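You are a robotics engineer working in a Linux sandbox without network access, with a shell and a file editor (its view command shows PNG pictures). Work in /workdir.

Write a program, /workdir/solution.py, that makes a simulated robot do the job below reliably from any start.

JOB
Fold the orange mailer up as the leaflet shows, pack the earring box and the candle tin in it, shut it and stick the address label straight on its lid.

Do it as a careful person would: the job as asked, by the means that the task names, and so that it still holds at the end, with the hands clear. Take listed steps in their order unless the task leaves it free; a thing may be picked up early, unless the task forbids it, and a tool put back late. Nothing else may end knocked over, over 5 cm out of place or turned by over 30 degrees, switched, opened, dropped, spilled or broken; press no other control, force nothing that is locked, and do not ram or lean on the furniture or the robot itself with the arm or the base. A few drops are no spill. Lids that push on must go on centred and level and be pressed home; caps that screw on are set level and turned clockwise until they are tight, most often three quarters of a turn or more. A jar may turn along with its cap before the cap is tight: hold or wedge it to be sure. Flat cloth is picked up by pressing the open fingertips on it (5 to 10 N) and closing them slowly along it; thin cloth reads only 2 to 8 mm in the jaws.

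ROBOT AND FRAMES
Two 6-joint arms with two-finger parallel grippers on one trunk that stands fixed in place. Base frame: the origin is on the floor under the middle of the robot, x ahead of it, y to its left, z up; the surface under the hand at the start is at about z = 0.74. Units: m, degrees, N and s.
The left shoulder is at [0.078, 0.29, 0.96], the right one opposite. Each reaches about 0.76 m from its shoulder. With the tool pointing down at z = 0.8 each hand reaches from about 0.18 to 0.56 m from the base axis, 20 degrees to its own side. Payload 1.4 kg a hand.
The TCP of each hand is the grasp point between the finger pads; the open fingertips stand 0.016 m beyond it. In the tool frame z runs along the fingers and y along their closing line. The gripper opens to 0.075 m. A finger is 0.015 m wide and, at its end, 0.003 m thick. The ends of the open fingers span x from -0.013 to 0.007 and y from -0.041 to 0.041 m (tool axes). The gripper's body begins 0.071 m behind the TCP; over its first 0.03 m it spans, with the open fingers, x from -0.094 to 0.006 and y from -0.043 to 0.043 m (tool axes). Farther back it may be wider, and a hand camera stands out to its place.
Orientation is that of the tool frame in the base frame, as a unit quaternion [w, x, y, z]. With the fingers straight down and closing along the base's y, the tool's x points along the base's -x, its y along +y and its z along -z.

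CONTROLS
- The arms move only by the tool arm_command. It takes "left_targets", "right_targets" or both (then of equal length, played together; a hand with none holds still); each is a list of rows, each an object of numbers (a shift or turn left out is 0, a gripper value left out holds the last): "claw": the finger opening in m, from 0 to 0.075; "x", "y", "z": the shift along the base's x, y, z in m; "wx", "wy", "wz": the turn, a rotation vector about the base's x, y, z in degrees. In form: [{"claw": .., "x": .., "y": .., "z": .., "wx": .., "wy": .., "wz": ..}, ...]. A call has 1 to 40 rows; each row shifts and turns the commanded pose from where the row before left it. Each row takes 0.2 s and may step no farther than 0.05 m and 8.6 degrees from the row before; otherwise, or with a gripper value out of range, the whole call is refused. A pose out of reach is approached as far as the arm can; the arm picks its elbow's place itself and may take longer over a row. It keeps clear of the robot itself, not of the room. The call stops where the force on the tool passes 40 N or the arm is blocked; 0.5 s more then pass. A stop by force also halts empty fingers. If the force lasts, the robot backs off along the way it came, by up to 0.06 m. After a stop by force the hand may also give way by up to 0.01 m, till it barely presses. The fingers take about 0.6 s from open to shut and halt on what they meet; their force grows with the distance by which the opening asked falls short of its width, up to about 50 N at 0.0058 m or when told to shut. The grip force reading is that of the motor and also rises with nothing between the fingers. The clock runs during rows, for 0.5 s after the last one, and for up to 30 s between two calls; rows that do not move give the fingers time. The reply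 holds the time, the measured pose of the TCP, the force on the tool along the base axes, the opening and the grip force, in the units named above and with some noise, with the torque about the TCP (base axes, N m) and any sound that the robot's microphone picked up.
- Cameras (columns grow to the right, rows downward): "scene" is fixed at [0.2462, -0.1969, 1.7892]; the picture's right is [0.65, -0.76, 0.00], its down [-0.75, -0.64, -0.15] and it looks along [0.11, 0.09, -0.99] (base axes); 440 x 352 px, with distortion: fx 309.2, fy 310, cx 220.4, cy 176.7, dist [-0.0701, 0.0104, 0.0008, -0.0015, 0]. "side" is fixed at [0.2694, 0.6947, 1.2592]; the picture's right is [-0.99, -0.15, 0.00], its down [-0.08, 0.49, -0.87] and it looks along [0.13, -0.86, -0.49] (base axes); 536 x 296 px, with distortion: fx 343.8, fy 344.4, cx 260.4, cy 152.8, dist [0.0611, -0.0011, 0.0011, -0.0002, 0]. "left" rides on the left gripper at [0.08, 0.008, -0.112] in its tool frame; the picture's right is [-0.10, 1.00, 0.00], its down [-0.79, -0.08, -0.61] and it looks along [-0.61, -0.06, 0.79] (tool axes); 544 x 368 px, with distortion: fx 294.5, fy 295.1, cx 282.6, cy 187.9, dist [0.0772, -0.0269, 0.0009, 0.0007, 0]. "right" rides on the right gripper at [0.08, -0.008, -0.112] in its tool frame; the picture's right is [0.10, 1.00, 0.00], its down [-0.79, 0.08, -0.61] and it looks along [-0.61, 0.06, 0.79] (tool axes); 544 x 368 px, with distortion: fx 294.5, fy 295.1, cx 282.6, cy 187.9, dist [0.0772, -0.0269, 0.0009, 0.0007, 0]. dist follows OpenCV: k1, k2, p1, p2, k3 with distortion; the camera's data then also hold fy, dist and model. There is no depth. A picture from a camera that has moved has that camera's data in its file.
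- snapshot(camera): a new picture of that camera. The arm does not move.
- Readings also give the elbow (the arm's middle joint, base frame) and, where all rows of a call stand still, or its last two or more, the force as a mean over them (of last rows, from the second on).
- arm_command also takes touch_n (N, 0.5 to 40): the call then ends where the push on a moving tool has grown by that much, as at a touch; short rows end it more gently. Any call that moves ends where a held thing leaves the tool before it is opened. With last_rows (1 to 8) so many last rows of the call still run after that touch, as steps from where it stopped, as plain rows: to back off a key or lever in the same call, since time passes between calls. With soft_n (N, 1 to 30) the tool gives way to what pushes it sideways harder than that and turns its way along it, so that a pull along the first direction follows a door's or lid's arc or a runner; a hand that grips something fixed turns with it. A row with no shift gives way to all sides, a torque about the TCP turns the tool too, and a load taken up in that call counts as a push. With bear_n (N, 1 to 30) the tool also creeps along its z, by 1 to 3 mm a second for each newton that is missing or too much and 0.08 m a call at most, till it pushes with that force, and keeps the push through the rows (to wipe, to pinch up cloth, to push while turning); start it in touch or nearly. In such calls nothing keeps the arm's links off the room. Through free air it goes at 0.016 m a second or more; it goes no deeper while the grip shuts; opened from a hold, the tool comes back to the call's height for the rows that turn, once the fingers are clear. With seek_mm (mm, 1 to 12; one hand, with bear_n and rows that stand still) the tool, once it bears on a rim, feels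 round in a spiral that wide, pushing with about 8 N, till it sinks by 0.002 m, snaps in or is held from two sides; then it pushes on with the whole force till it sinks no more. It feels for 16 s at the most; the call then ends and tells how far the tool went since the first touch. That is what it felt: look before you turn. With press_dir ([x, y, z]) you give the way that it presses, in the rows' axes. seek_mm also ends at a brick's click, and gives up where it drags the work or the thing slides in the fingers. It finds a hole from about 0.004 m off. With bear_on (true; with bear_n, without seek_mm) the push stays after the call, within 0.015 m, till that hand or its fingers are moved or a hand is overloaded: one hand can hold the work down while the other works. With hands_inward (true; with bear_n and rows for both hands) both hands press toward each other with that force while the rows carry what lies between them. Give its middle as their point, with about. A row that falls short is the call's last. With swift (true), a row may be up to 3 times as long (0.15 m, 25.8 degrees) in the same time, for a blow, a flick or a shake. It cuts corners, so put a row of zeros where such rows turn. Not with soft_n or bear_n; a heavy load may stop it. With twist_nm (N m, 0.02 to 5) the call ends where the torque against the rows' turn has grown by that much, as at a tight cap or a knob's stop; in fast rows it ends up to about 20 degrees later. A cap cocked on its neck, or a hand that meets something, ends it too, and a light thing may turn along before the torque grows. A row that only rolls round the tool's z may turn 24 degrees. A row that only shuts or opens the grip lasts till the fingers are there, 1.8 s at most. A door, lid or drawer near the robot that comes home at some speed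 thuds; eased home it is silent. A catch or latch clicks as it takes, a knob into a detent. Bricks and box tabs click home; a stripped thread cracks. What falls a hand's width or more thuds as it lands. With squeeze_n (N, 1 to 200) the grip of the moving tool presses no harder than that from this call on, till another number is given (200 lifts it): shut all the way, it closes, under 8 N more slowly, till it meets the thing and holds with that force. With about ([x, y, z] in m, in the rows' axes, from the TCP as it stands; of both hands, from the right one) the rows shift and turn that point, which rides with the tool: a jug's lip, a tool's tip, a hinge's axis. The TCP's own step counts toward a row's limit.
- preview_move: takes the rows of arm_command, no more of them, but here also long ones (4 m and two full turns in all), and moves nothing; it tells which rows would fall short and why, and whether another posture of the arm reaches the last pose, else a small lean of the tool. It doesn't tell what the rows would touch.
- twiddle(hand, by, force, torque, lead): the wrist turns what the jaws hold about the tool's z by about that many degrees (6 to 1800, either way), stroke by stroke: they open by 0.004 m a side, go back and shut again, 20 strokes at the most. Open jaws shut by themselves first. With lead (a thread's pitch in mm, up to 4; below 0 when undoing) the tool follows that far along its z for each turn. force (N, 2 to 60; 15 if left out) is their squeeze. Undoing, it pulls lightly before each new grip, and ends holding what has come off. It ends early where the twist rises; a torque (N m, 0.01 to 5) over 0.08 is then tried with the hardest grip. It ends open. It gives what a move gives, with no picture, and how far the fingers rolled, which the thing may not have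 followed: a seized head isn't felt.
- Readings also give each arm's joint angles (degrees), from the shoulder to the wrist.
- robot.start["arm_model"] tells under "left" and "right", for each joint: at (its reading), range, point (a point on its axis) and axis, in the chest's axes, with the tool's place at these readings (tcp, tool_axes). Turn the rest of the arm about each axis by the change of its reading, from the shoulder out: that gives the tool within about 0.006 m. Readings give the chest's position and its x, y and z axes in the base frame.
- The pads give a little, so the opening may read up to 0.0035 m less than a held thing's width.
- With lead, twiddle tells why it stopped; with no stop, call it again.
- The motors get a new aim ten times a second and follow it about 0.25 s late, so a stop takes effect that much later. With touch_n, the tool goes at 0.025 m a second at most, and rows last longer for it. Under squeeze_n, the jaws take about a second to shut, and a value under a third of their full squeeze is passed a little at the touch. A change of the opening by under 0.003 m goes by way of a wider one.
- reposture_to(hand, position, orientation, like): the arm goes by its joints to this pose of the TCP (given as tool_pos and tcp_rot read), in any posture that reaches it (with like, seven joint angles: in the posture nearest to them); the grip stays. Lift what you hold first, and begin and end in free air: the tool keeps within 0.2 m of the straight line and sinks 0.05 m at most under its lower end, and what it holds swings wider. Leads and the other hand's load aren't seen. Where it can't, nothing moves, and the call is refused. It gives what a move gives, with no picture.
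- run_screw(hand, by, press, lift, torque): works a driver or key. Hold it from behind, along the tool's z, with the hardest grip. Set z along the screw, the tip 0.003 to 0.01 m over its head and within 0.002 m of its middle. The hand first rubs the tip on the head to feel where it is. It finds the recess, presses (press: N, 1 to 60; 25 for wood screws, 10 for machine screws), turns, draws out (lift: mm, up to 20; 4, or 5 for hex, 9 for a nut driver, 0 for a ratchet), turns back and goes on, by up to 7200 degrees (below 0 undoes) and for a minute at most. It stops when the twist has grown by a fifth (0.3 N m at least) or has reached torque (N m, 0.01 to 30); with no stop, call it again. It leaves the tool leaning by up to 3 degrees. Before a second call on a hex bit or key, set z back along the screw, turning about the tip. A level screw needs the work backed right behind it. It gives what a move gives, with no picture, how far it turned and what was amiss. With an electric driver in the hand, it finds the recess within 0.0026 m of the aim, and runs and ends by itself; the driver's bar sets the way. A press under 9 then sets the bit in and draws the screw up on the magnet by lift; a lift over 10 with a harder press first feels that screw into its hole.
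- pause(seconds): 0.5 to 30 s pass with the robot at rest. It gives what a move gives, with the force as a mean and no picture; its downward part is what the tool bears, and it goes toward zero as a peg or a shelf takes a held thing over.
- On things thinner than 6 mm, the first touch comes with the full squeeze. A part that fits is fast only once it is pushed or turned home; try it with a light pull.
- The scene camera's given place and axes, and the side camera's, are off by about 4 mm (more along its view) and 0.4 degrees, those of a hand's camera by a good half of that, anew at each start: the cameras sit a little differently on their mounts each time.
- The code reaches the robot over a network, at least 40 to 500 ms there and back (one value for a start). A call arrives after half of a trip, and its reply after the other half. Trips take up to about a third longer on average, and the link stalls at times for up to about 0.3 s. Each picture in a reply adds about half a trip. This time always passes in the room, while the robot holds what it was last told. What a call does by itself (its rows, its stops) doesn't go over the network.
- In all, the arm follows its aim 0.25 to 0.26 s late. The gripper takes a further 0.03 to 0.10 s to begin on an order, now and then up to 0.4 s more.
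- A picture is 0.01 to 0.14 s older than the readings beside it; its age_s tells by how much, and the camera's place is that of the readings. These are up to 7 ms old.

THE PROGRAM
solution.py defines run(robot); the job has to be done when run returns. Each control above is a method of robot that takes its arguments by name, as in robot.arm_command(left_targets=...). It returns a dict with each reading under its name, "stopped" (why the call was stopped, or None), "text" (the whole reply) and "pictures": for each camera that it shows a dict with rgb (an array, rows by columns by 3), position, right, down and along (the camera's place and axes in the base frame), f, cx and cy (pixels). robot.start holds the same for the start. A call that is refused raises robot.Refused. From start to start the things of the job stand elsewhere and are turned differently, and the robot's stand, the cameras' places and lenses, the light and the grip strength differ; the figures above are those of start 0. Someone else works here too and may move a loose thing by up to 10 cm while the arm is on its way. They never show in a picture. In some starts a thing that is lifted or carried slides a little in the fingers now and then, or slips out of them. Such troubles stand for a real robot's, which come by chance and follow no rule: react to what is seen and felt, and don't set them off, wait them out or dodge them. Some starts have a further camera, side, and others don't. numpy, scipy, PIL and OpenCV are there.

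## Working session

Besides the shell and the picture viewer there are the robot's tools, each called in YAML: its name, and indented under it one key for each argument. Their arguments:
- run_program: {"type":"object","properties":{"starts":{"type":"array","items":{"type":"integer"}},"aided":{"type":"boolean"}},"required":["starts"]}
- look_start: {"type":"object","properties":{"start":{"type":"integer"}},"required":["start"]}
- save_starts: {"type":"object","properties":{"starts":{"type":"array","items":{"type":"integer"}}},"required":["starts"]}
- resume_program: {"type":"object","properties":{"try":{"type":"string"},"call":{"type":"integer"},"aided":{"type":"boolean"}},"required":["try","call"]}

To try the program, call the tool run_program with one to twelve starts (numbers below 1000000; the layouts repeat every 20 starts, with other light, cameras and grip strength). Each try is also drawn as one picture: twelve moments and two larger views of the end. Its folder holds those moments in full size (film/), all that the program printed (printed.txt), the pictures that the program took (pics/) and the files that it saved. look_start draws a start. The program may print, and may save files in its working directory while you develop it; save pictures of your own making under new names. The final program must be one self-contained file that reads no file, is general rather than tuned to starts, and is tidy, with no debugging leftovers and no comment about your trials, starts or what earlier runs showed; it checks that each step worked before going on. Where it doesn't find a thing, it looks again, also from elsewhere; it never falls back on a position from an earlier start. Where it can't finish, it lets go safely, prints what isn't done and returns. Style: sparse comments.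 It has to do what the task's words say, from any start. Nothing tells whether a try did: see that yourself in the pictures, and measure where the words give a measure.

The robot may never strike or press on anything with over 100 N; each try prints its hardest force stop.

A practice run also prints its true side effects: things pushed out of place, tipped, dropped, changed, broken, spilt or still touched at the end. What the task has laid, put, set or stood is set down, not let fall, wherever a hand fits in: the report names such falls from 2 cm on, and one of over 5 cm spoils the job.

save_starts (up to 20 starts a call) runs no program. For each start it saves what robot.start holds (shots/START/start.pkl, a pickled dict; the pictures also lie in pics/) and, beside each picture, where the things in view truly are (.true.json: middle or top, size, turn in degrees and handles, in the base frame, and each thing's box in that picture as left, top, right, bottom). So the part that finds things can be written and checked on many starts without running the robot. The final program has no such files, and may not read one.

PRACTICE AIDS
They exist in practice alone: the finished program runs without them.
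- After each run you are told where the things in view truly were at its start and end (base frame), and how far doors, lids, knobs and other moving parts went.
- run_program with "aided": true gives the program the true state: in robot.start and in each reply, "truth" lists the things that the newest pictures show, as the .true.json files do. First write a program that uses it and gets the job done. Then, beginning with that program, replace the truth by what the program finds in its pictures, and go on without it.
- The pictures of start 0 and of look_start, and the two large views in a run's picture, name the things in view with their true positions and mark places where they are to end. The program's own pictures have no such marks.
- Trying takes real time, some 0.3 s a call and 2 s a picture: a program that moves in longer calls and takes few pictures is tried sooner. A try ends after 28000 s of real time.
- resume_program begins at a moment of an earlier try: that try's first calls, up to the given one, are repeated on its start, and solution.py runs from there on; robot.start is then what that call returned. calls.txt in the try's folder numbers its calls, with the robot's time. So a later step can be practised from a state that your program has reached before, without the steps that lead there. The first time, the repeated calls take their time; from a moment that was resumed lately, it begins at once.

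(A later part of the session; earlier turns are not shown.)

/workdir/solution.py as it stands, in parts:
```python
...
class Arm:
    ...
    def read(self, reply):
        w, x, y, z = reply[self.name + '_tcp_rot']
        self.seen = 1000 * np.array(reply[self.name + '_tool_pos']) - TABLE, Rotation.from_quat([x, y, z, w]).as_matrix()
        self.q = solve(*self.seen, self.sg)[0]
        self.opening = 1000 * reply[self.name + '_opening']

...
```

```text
truly, at the end (base frame, m): orange mailer middle [0.405, -0.057, 0.741], turned -60.0 degrees; earring box middle [0.411, -0.086, 0.751], turned 28.0 degrees; orange mailer inside top [0.408, -0.055, 0.743], turned -60.0 degrees; candle tin middle [0.386, -0.03, 0.751], turned -1.0 degrees; address label middle [0.413, -0.066, 0.799], turned -61.0 degrees; orange mailer front wall middle [0.36, -0.082, 0.77], turned to 88.8 degrees (shut 90.0, open 0.0); orange mailer tuck flap middle [0.362, -0.081, 0.769], turned to 88.2 degrees (shut 90.0, open 0.0); orange mailer right front ear middle [0.419, -0.141, 0.77], turned to 89.4 degrees (shut 90.0, open 0.0); orange mailer right wall top middle [0.445, -0.126, 0.799], turned to 93.8 degrees (shut 90.0, open 0.0); orange mailer lid middle [0.405, -0.057, 0.797], turned to 91.4 degrees (shut 90.0, open 0.0); orange mailer left wall top middle [0.365, 0.013, 0.799], turned to 93.0 degrees (shut 90.0, open 0.0); orange mailer left front ear middle [0.34, -0.002, 0.77], turned to 89.4 degrees (shut 90.0, open 0.0); orange mailer right lid wing middle [0.439, -0.115, 0.777], turned to 103.1 degrees (shut 90.0, open 0.0); orange mailer left outer wall middle [0.364, 0.016, 0.771], turned to 89.5 degrees (shut 90.0, open 0.0); orange mailer right inner wall middle [0.443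, -0.123, 0.771], turned to 85.4 degrees (shut 90.0, open 0.0); orange mailer right outer wall middle [0.446, -0.129, 0.771], turned to 89.5 degrees (shut 90.0, open 0.0)
truly, parts that move: orange mailer right lid wing turns from 90 (shut) to 0 (open) degrees: 0 at the start, 0 to 172 on the way, 103.1 at the end; orange mailer left outer wall turns from 90 (shut) to 0 (open) degrees: -0 at the start, -0.3 to 90.4 on the way, 89.5 at the end; orange mailer left wall top turns from 90 (shut) to 0 (open) degrees: -0 at the start, -0.1 to 98.2 on the way, 93 at the end; orange mailer left back ear turns from 90 (shut) to 0 (open) degrees: 0 at the start, -0.6 to 158.1 on the way, 89.5 at the end; orange mailer left inner wall turns from 90 (shut) to 0 (open) degrees: 0 at the start, 0 to 108.7 on the way, 86.2 at the end; orange mailer left front ear turns from 90 (shut) to 0 (open) degrees: -0 at the start, -0 to 160.3 on the way, 89.4 at the end; orange mailer right back ear turns from 90 (shut) to 0 (open) degrees: 0 at the start, -4.9 to 154.3 on the way, 89.5 at the end; orange mailer tuck flap turns from 90 (shut) to 0 (open) degrees: -0 at the start, -0.1 to 122.5 on the way, 88.2 at the end
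Done.

start 1044: the program ran to its end; ended at 1250 s after 661 calls; force stops 0; side effects: none; picture: runs/111_start1044/film.png
truly, at the start (base frame, m): orange mailer middle [0.487, -0.067, 0.741], turned -65.0 degrees; earring box middle [0.509, 0.159, 0.748], turned -143.0 degrees; orange mailer inside top [0.491, -0.065, 0.743], turned -65.0 degrees; candle tin middle [0.5, 0.27, 0.748], turned -48.0 degrees; address label middle [0.563, -0.369, 0.815], turned -68.0 degrees; orange mailer front wall middle [0.415, -0.101, 0.741], turned to 0.0 degrees (shut 90.0, open 0.0); orange mailer left front ear middle [0.372, -0.008, 0.741], turned to -0.0 degrees (shut 90.0, open 0.0); chimney middle [0.459, 0.455, 0.76], turned -90.0 degrees; orange mailer right front ear middle [0.46, -0.193, 0.741], turned to -0.0 degrees (shut 90.0, open 0.0); chimney middle [0.459, 0.505, 0.76], turned -90.0 degrees; gravestone middle [0.459, 0.57, 0.766], turned -90.0 degrees; roof bat middle [0.517, 0.475, 0.775], turned -90.0 degrees; orange mailer left outer wall middle [0.439, 0.035, 0.741], turned to -0.0 degrees (shut 90.0, open 0.0); orange mailer left wall top middle [0.425, 0.064, 0.741], turned to -0.0 degrees (shut 90.0, open 0.0); orange mailer right outer wall middle [0.535, -0.168, 0.741], turned to -0.0 degrees (shut 90.0, open 0.0); dead tree middle [0.517, 0.56, 0.778], turned -90.0 degrees
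truly, at the end (base frame, m): orange mailer middle [0.4, 0.023, 0.741], turned -60.0 degrees; earring box middle [0.408, -0.004, 0.751], turned -150.0 degrees; orange mailer inside top [0.403, 0.025, 0.743], turned -60.0 degrees; candle tin middle [0.376, 0.046, 0.751], turned -13.0 degrees; address label middle [0.408, 0.015, 0.799], turned -60.0 degrees; orange mailer left wall top middle [0.36, 0.093, 0.799], turned to 92.8 degrees (shut 90.0, open 0.0); orange mailer left outer wall middle [0.358, 0.095, 0.771], turned to 89.5 degrees (shut 90.0, open 0.0); orange mailer left inner wall middle [0.362, 0.089, 0.771], turned to 86.5 degrees (shut 90.0, open 0.0); orange mailer left lid wing middle [0.367, 0.083, 0.776], turned to 100.7 degrees (shut 90.0, open 0.0); orange mailer left back ear middle [0.385, 0.107, 0.769], turned to 89.5 degrees (shut 90.0, open 0.0); orange mailer front wall middle [0.354, -0.003, 0.77], turned to 88.6 degrees (shut 90.0, open 0.0); orange mailer tuck flap middle [0.357, -0.001, 0.769], turned to 88.2 degrees (shut 90.0, open 0.0); orange mailer lid middle [0.4, 0.023, 0.797], turned to 91.4 degrees (shut 90.0, open 0.0); orange mailer right wall top middle [0.439, -0.047, 0.799], turned to 93.3 degrees (shut 90.0, open 0.0); orange mailer right lid wing middle [0.434, -0.035, 0.777], turned to 103.1 degrees (shut 90.0, open 0.0); orange mailer right outer wall middle [0.441, -0.05, 0.771], turned to 89.5 degrees (shut 90.0, open 0.0)
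truly, parts that move: orange mailer front wall turns from 90 (shut) to 0 (open) degrees: 0 at the start, 0 to 105.8 on the way, 88.6 at the end; orange mailer left front ear turns from 90 (shut) to 0 (open) degrees: -0 at the start, -0 to 162.4 on the way, 89.4 at the end; orange mailer right front ear turns from 90 (shut) to 0 (open) degrees: -0 at the start, -0 to 161.7 on the way, 89.4 at the end; orange mailer left outer wall turns from 90 (shut) to 0 (open) degrees: -0 at the start, -0.3 to 90.4 on the way, 89.5 at the end; orange mailer left wall top turns from 90 (shut) to 0 (open) degrees: -0 at the start, -0 to 98.2 on the way, 92.8 at the end; orange mailer right outer wall turns from 90 (shut) to 0 (open) degrees: -0 at the start, -0.2 to 90.5 on the way, 89.5 at the end; orange mailer left inner wall turns from 90 (shut) to 0 (open) degrees: -0 at the start, -0 to 109.5 on the way, 86.5 at the end; orange mailer right wall top turns from 90 (shut) to 0 (open) degrees: -0 at the start, -0.1 to 94.3 on the way, 93.3 at the end
the mailer has been moved
the label is not in front of the fingers
Done.

start 1045: the program ran to its end; ended at 1318 s after 644 calls; force stops 0; side effects: none; picture: runs/111_start1045/film.png
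truly, at the start (base frame, m): orange mailer middle [0.326, -0.079, 0.741], turned -56.0 degrees; earring box middle [0.432, 0.186, 0.748], turned 62.0 degrees; orange mailer inside top [0.329, -0.076, 0.743], turned -56.0 degrees; candle tin middle [0.411, 0.35, 0.748], turned 77.0 degrees; address label middle [0.332, -0.368, 0.815], turned -114.0 degrees; orange mailer right outer wall middle [0.389, -0.172, 0.741], turned to -0.0 degrees (shut 90.0, open 0.0); orange mailer right front ear middle [0.318, -0.208, 0.741], turned to -0.0 degrees (shut 90.0, open 0.0); orange mailer right wall top middle [0.407, -0.198, 0.741], turned to -0.0 degrees (shut 90.0, open 0.0); orange mailer right inner wall middle [0.425, -0.224, 0.741], turned to -0.0 degrees (shut 90.0, open 0.0); orange mailer right back ear middle [0.449, -0.119, 0.741], turned to 0.0 degrees (shut 90.0, open 0.0); orange mailer front wall middle [0.26, -0.124, 0.741], turned to 0.0 degrees (shut 90.0, open 0.0); orange mailer back wall middle [0.393, -0.033, 0.741], turned to -0.0 degrees (shut 90.0, open 0.0); label feeder middle [0.374, -0.386, 0.777], turned -114.0 degrees; orange mailer left back ear middle [0.334, 0.051, 0.741], turned to 0.0 degrees (shut 90.0, open 0.0); orange mailer left inner wall middle [0.227, 0.067, 0.741], turned to -0.0 degrees (shut 90.0, open 0.0); orange mailer left wall top middle [0.244, 0.041, 0.741], turned to -0.0 degrees (shut 90.0, open 0.0)
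truly, at the end (base frame, m): orange mailer middle [0.421, 0.019, 0.741], turned -69.0 degrees; earring box middle [0.427, -0.008, 0.751], turned 20.0 degrees; orange mailer inside top [0.425, 0.021, 0.743], turned -69.0 degrees; candle tin middle [0.402, 0.045, 0.751], turned 49.0 degrees; address label middle [0.43, 0.004, 0.799], turned -70.0 degrees; orange mailer left wall top middle [0.393, 0.095, 0.799], turned to 93.1 degrees (shut 90.0, open 0.0); orange mailer left front ear middle [0.365, 0.084, 0.77], turned to 89.4 degrees (shut 90.0, open 0.0); label feeder middle [0.374, -0.386, 0.777], turned -114.0 degrees; orange mailer left outer wall middle [0.392, 0.098, 0.771], turned to 89.5 degrees (shut 90.0, open 0.0); orange mailer left inner wall middle [0.394, 0.091, 0.771], turned to 86.2 degrees (shut 90.0, open 0.0); orange mailer left lid wing middle [0.398, 0.084, 0.776], turned to 100.4 degrees (shut 90.0, open 0.0); orange mailer left back ear middle [0.419, 0.104, 0.769], turned to 89.5 degrees (shut 90.0, open 0.0); chimney middle [0.359, 0.455, 0.76], turned -90.0 degrees; orange mailer right front ear middle [0.421, -0.066, 0.77], turned to 89.4 degrees (shut 90.0, open 0.0); orange mailer front wall middle [0.372, 0.001, 0.77], turned to 88.7 degrees (shut 90.0, open 0.0); orange mailer tuck flap middle [0.375, 0.002, 0.769], turned to 88.2 degrees (shut 90.0, open 0.0)
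truly, parts that move: orange mailer right outer wall turns from 90 (shut) to 0 (open) degrees: -0 at the start, -0.2 to 90.4 on the way, 89.5 at the end; orange mailer right front ear turns from 90 (shut) to 0 (open) degrees: -0 at the start, -0 to 160.9 on the way, 89.4 at the end; orange mailer right wall top turns from 90 (shut) to 0 (open) degrees: -0 at the start, -0 to 95.1 on the way, 93.6 at the end; orange mailer right inner wall turns from 90 (shut) to 0 (open) degrees: -0 at the start, -0 to 109.3 on the way, 85.7 at the end; orange mailer right back ear turns from 90 (shut) to 0 (open) degrees: 0 at the start, -4.5 to 152.6 on the way, 89.5 at the end; orange mailer front wall turns from 90 (shut) to 0 (open) degrees: 0 at the start, 0 to 106.6 on the way, 88.7 at the end; orange mailer back wall turns from 90 (shut) to 0 (open) degrees: -0 at the start, -0.1 to 138 on the way, 91.3 at the end; orange mailer left back ear turns from 90 (shut) to 0 (open) degrees: 0 at the start, -0.8 to 154.6 on the way, 89.5 at the end
Done.

start 1046: the program ran to its end; ended at 1194 s after 667 calls; force stops 0; side effects: none; picture: runs/111_start1046/film.png
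truly, at the start (base frame, m): orange mailer middle [0.348, 0.02, 0.741], turned -101.0 degrees; earring box middle [0.346, 0.303, 0.748], turned 72.0 degrees; orange mailer inside top [0.351, 0.019, 0.743], turned -101.0 degrees; candle tin middle [0.461, 0.278, 0.748], turned 61.0 degrees; address label middle [0.534, -0.235, 0.815], turned -52.0 degrees; orange mailer right front ear middle [0.251, -0.066, 0.741], turned to -0.0 degrees (shut 90.0, open 0.0); orange mailer left front ear middle [0.289, 0.135, 0.741], turned to -0.0 degrees (shut 90.0, open 0.0); orange mailer right outer wall middle [0.327, -0.09, 0.741], turned to -0.0 degrees (shut 90.0, open 0.0); orange mailer right wall top middle [0.321, -0.122, 0.741], turned to -0.0 degrees (shut 90.0, open 0.0); orange mailer left wall top middle [0.374, 0.163, 0.741], turned to -0.0 degrees (shut 90.0, open 0.0); orange mailer right inner wall middle [0.315, -0.153, 0.741], turned to -0.0 degrees (shut 90.0, open 0.0); orange mailer front wall middle [0.269, 0.035, 0.741], turned to 0.0 degrees (shut 90.0, open 0.0); orange mailer left outer wall middle [0.368, 0.131, 0.741], turned to -0.0 degrees (shut 90.0, open 0.0); orange mailer left inner wall middle [0.38, 0.193, 0.741], turned to -0.0 degrees (shut 90.0, open 0.0); orange mailer right back ear middle [0.406, -0.095, 0.741], turned to 0.0 degrees (shut 90.0, open 0.0); orange mailer back wall middle [0.427, 0.005, 0.741], turned to -0.0 degrees (shut 90.0, open 0.0)
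truly, at the end (base frame, m): orange mailer middle [0.403, 0.02, 0.741], turned -61.0 degrees; earring box middle [0.416, -0.011, 0.751], turned -151.0 degrees; orange mailer inside top [0.407, 0.021, 0.743], turned -61.0 degrees; candle tin middle [0.389, 0.038, 0.751], turned 88.0 degrees; address label middle [0.415, 0.008, 0.799], turned -60.0 degrees; orange mailer left wall top middle [0.365, 0.09, 0.799], turned to 92.1 degrees (shut 90.0, open 0.0); orange mailer left front ear middle [0.339, 0.075, 0.77], turned to 89.4 degrees (shut 90.0, open 0.0); orange mailer left outer wall middle [0.363, 0.093, 0.771], turned to 89.5 degrees (shut 90.0, open 0.0); orange mailer left inner wall middle [0.366, 0.086, 0.771], turned to 87.2 degrees (shut 90.0, open 0.0); orange mailer left lid wing middle [0.372, 0.079, 0.777], turned to 102.1 degrees (shut 90.0, open 0.0); orange mailer left back ear middle [0.389, 0.103, 0.769], turned to 89.5 degrees (shut 90.0, open 0.0); orange mailer lid middle [0.404, 0.02, 0.797], turned to 91.3 degrees (shut 90.0, open 0.0); orange mailer front wall middle [0.358, -0.006, 0.77], turned to 88.8 degrees (shut 90.0, open 0.0); orange mailer tuck flap middle [0.361, -0.004, 0.769], turned to 88.2 degrees (shut 90.0, open 0.0); orange mailer right front ear middle [0.416, -0.065, 0.77], turned to 89.4 degrees (shut 90.0, open 0.0); orange mailer right wall top middle [0.442, -0.051, 0.799], turned to 92.0 degrees (shut 90.0, open 0.0)
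truly, parts that move: orange mailer right front ear turns from 90 (shut) to 0 (open) degrees: -0 at the start, -0 to 160.2 on the way, 89.4 at the end; orange mailer left front ear turns from 90 (shut) to 0 (open) degrees: -0 at the start, -0 to 161.5 on the way, 89.4 at the end; orange mailer right outer wall turns from 90 (shut) to 0 (open) degrees: -0 at the start, -0.3 to 90.5 on the way, 89.5 at the end; orange mailer right wall top turns from 90 (shut) to 0 (open) degrees: -0 at the start, -0 to 94.3 on the way, 92 at the end; orange mailer left wall top turns from 90 (shut) to 0 (open) degrees: -0 at the start, -0 to 98.2 on the way, 92.1 at the end; orange mailer right inner wall turns from 90 (shut) to 0 (open) degrees: -0 at the start, -0 to 110 on the way, 87.3 at the end; orange mailer front wall turns from 90 (shut) to 0 (open) degrees: 0 at the start, 0 to 106.2 on the way, 88.8 at the end; orange mailer left outer wall turns from 90 (shut) to 0 (open) degrees: -0 at the start, -0.2 to 90.5 on the way, 89.5 at the end
the earring box is not where it was
Done.

start 1047: the program ran to its end; ended at 1159 s after 668 calls; force stops 0; side effects: none; picture: runs/111_start1047/film.png
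truly, at the start (base frame, m): orange mailer middle [0.339, -0.036, 0.741], turned -99.0 degrees; earring box middle [0.455, 0.224, 0.748], turned 114.0 degrees; orange mailer inside top [0.343, -0.036, 0.743], turned -99.0 degrees; candle tin middle [0.361, 0.219, 0.748], turned 85.0 degrees; address label middle [0.435, -0.358, 0.815], turned -76.0 degrees; orange mailer left front ear middle [0.278, 0.078, 0.741], turned to -0.0 degrees (shut 90.0, open 0.0); orange mailer left wall top middle [0.363, 0.107, 0.741], turned to -0.0 degrees (shut 90.0, open 0.0); orange mailer left inner wall middle [0.368, 0.138, 0.741], turned to -0.0 degrees (shut 90.0, open 0.0); orange mailer left outer wall middle [0.358, 0.075, 0.741], turned to -0.0 degrees (shut 90.0, open 0.0); orange mailer left back ear middle [0.434, 0.052, 0.741], turned to 0.0 degrees (shut 90.0, open 0.0); orange mailer front wall middle [0.26, -0.022, 0.741], turned to 0.0 degrees (shut 90.0, open 0.0); orange mailer right outer wall middle [0.321, -0.147, 0.741], turned to -0.0 degrees (shut 90.0, open 0.0); orange mailer right wall top middle [0.316, -0.178, 0.741], turned to -0.0 degrees (shut 90.0, open 0.0); orange mailer right front ear middle [0.245, -0.124, 0.741], turned to -0.0 degrees (shut 90.0, open 0.0); orange mailer right inner wall middle [0.31, -0.21, 0.741], turned to -0.0 degrees (shut 90.0, open 0.0); orange mailer back wall middle [0.419, -0.049, 0.741], turned to -0.0 degrees (shut 90.0, open 0.0)
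truly, at the end (base frame, m): orange mailer middle [0.39, 0.001, 0.741], turned -75.0 degrees; earring box middle [0.392, -0.029, 0.751], turned -165.0 degrees; orange mailer inside top [0.394, 0.002, 0.743], turned -75.0 degrees; candle tin middle [0.371, 0.031, 0.751], turned 47.0 degrees; address label middle [0.435, -0.358, 0.815], turned -76.0 degrees; orange mailer tuck flap middle [0.341, -0.012, 0.865], turned to 17.9 degrees (shut 90.0, open 0.0); orange mailer left wall top middle [0.369, 0.079, 0.799], turned to 92.0 degrees (shut 90.0, open 0.0); orange mailer left lid wing middle [0.373, 0.067, 0.812], turned to 99.8 degrees (shut 90.0, open 0.0); orange mailer left front ear middle [0.339, 0.07, 0.771], turned to 89.4 degrees (shut 90.0, open 0.0); orange mailer left outer wall middle [0.368, 0.082, 0.771], turned to 89.5 degrees (shut 90.0, open 0.0); orange mailer left inner wall middle [0.37, 0.075, 0.771], turned to 87.3 degrees (shut 90.0, open 0.0); orange mailer right front ear middle [0.381, -0.085, 0.771], turned to 89.4 degrees (shut 90.0, open 0.0); chimney middle [0.359, 0.405, 0.76], turned -90.0 degrees; orange mailer right lid wing middle [0.409, -0.063, 0.812], turned to 103.0 degrees (shut 90.0, open 0.0); orange mailer left back ear middle [0.398, 0.086, 0.77], turned to 89.4 degrees (shut 90.0, open 0.0); orange mailer right wall top middle [0.412, -0.076, 0.799], turned to 93.8 degrees (shut 90.0, open 0.0)
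truly, parts that move: orange mailer left front ear turns from 90 (shut) to 0 (open) degrees: -0 at the start, -0 to 162.4 on the way, 89.4 at the end; orange mailer left wall top turns from 90 (shut) to 0 (open) degrees: -0 at the start, -0 to 98.2 on the way, 92 at the end; orange mailer left inner wall turns from 90 (shut) to 0 (open) degrees: -0 at the start, -0 to 104.7 on the way, 87.3 at the end; orange mailer left outer wall turns from 90 (shut) to 0 (open) degrees: -0 at the start, -0.4 to 90.4 on the way, 89.5 at the end; orange mailer left back ear turns from 90 (shut) to 0 (open) degrees: 0 at the start, 0 to 155.9 on the way, 89.4 at the end; orange mailer front wall turns from 90 (shut) to 0 (open) degrees: 0 at the start, 0 to 105.3 on the way, 84.4 at the end; orange mailer right outer wall turns from 90 (shut) to 0 (open) degrees: -0 at the start, -0.4 to 90.5 on the way, 89.5 at the end; orange mailer right wall top turns from 90 (shut) to 0 (open) degrees: -0 at the start, -0.2 to 94.9 on the way, 93.8 at the end
the tuck flap has not gone in
the tuck flap has not gone in
the lid has not shut
Not done: shutting the lid, pressing the lid home, the address label, keeping the lid shut, checking the label, clearing the hands
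```

```bash
cd /workdir; cmp solution.py keep/solution_111.py && echo same; cat runs/111_start1047/printed.txt; grep -n -i "open(\|pickle\|truth\|start 1\|trial\|debug" solution.py | head; grep -c "#" solution.py; ls runs/111_start1047/pics | grep png | tail -48 | tr '\n' ' '
```

```text
same
the tuck flap has not gone in
the tuck flap has not gone in
the lid has not shut
Not done: shutting the lid, pressing the lid home, the address label, keeping the lid shut, checking the label, clearing the hands
41
527_left.png 528_right.png 530_scene.png 537_scene.png 538_left.png 560_scene.png 561_left.png 562_right.png 565_scene.png 576_scene.png 577_left.png 578_right.png 580_scene.png 581_right.png 587_scene.png 588_right.png 603_scene.png 604_right.png 613_scene.png 614_left.png 615_right.png 617_scene.png 618_right.png 624_scene.png 625_right.png 632_scene.png 633_right.png 640_scene.png 641_left.png 642_right.png 644_scene.png 645_right.png 651_scene.png 652_right.png 660_scene.png 661_right.png 668_scene.png 669_left.png 670_right.png 672_scene.png 673_right.png 679_scene.png 680_right.png 688_scene.png 689_right.png 697_scene.png 698_left.png 699_right.png 
```

View /workdir/runs/111_start1047/film.png

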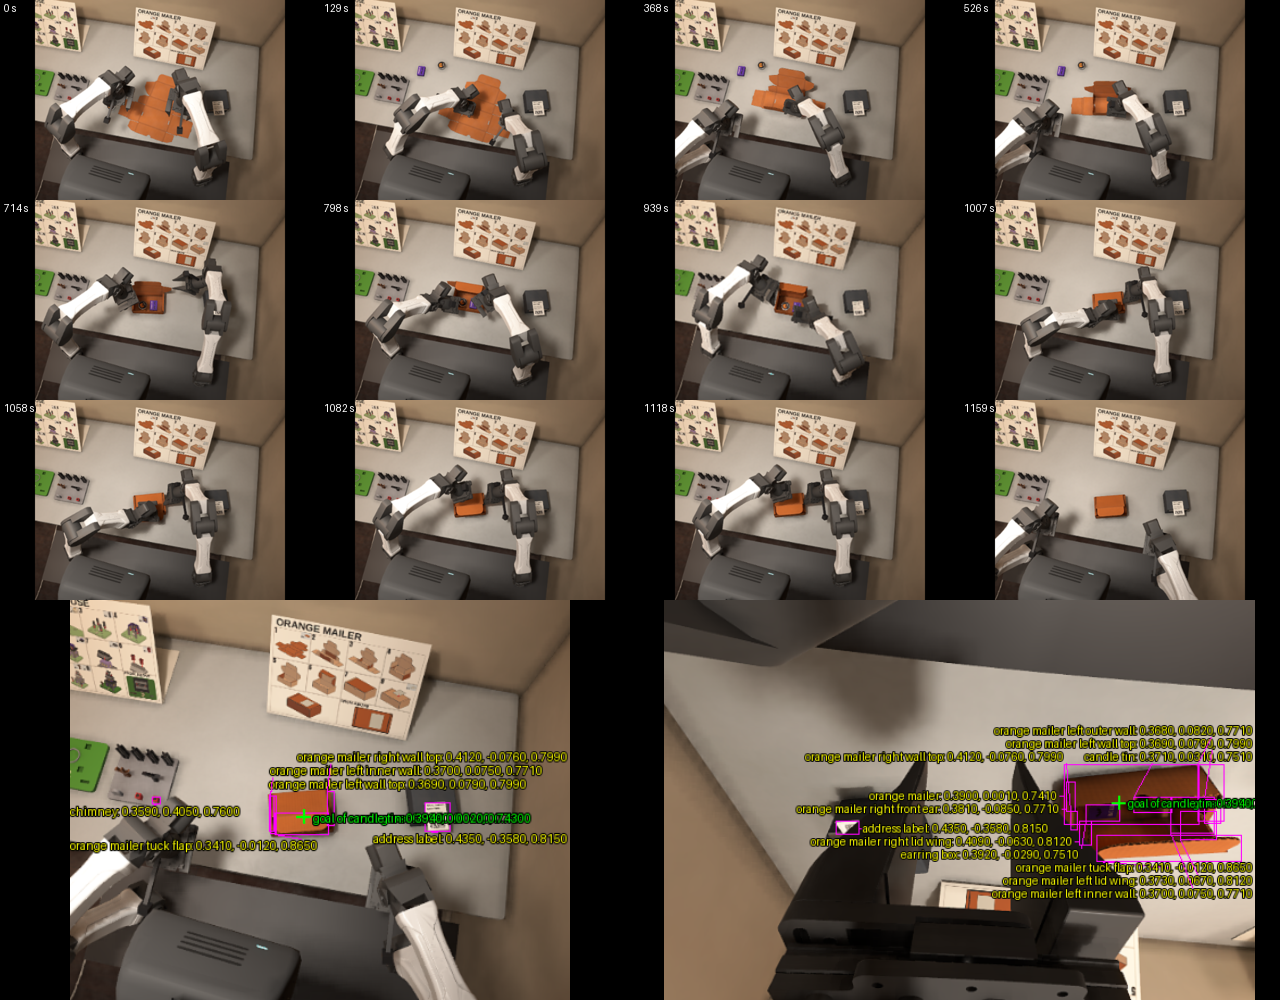

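```bash
cd /workdir && cmp solution.py keep/solution_111.py && echo same && python3 -c "import ast;ast.parse(open('solution.py').read());print('parses')" && wc -l solution.py && grep -nE "truth|open\(|pickle|imread|imwrite|np\.load|np\.save" solution.py | head
```

```text
same
parses
2423 solution.py
```

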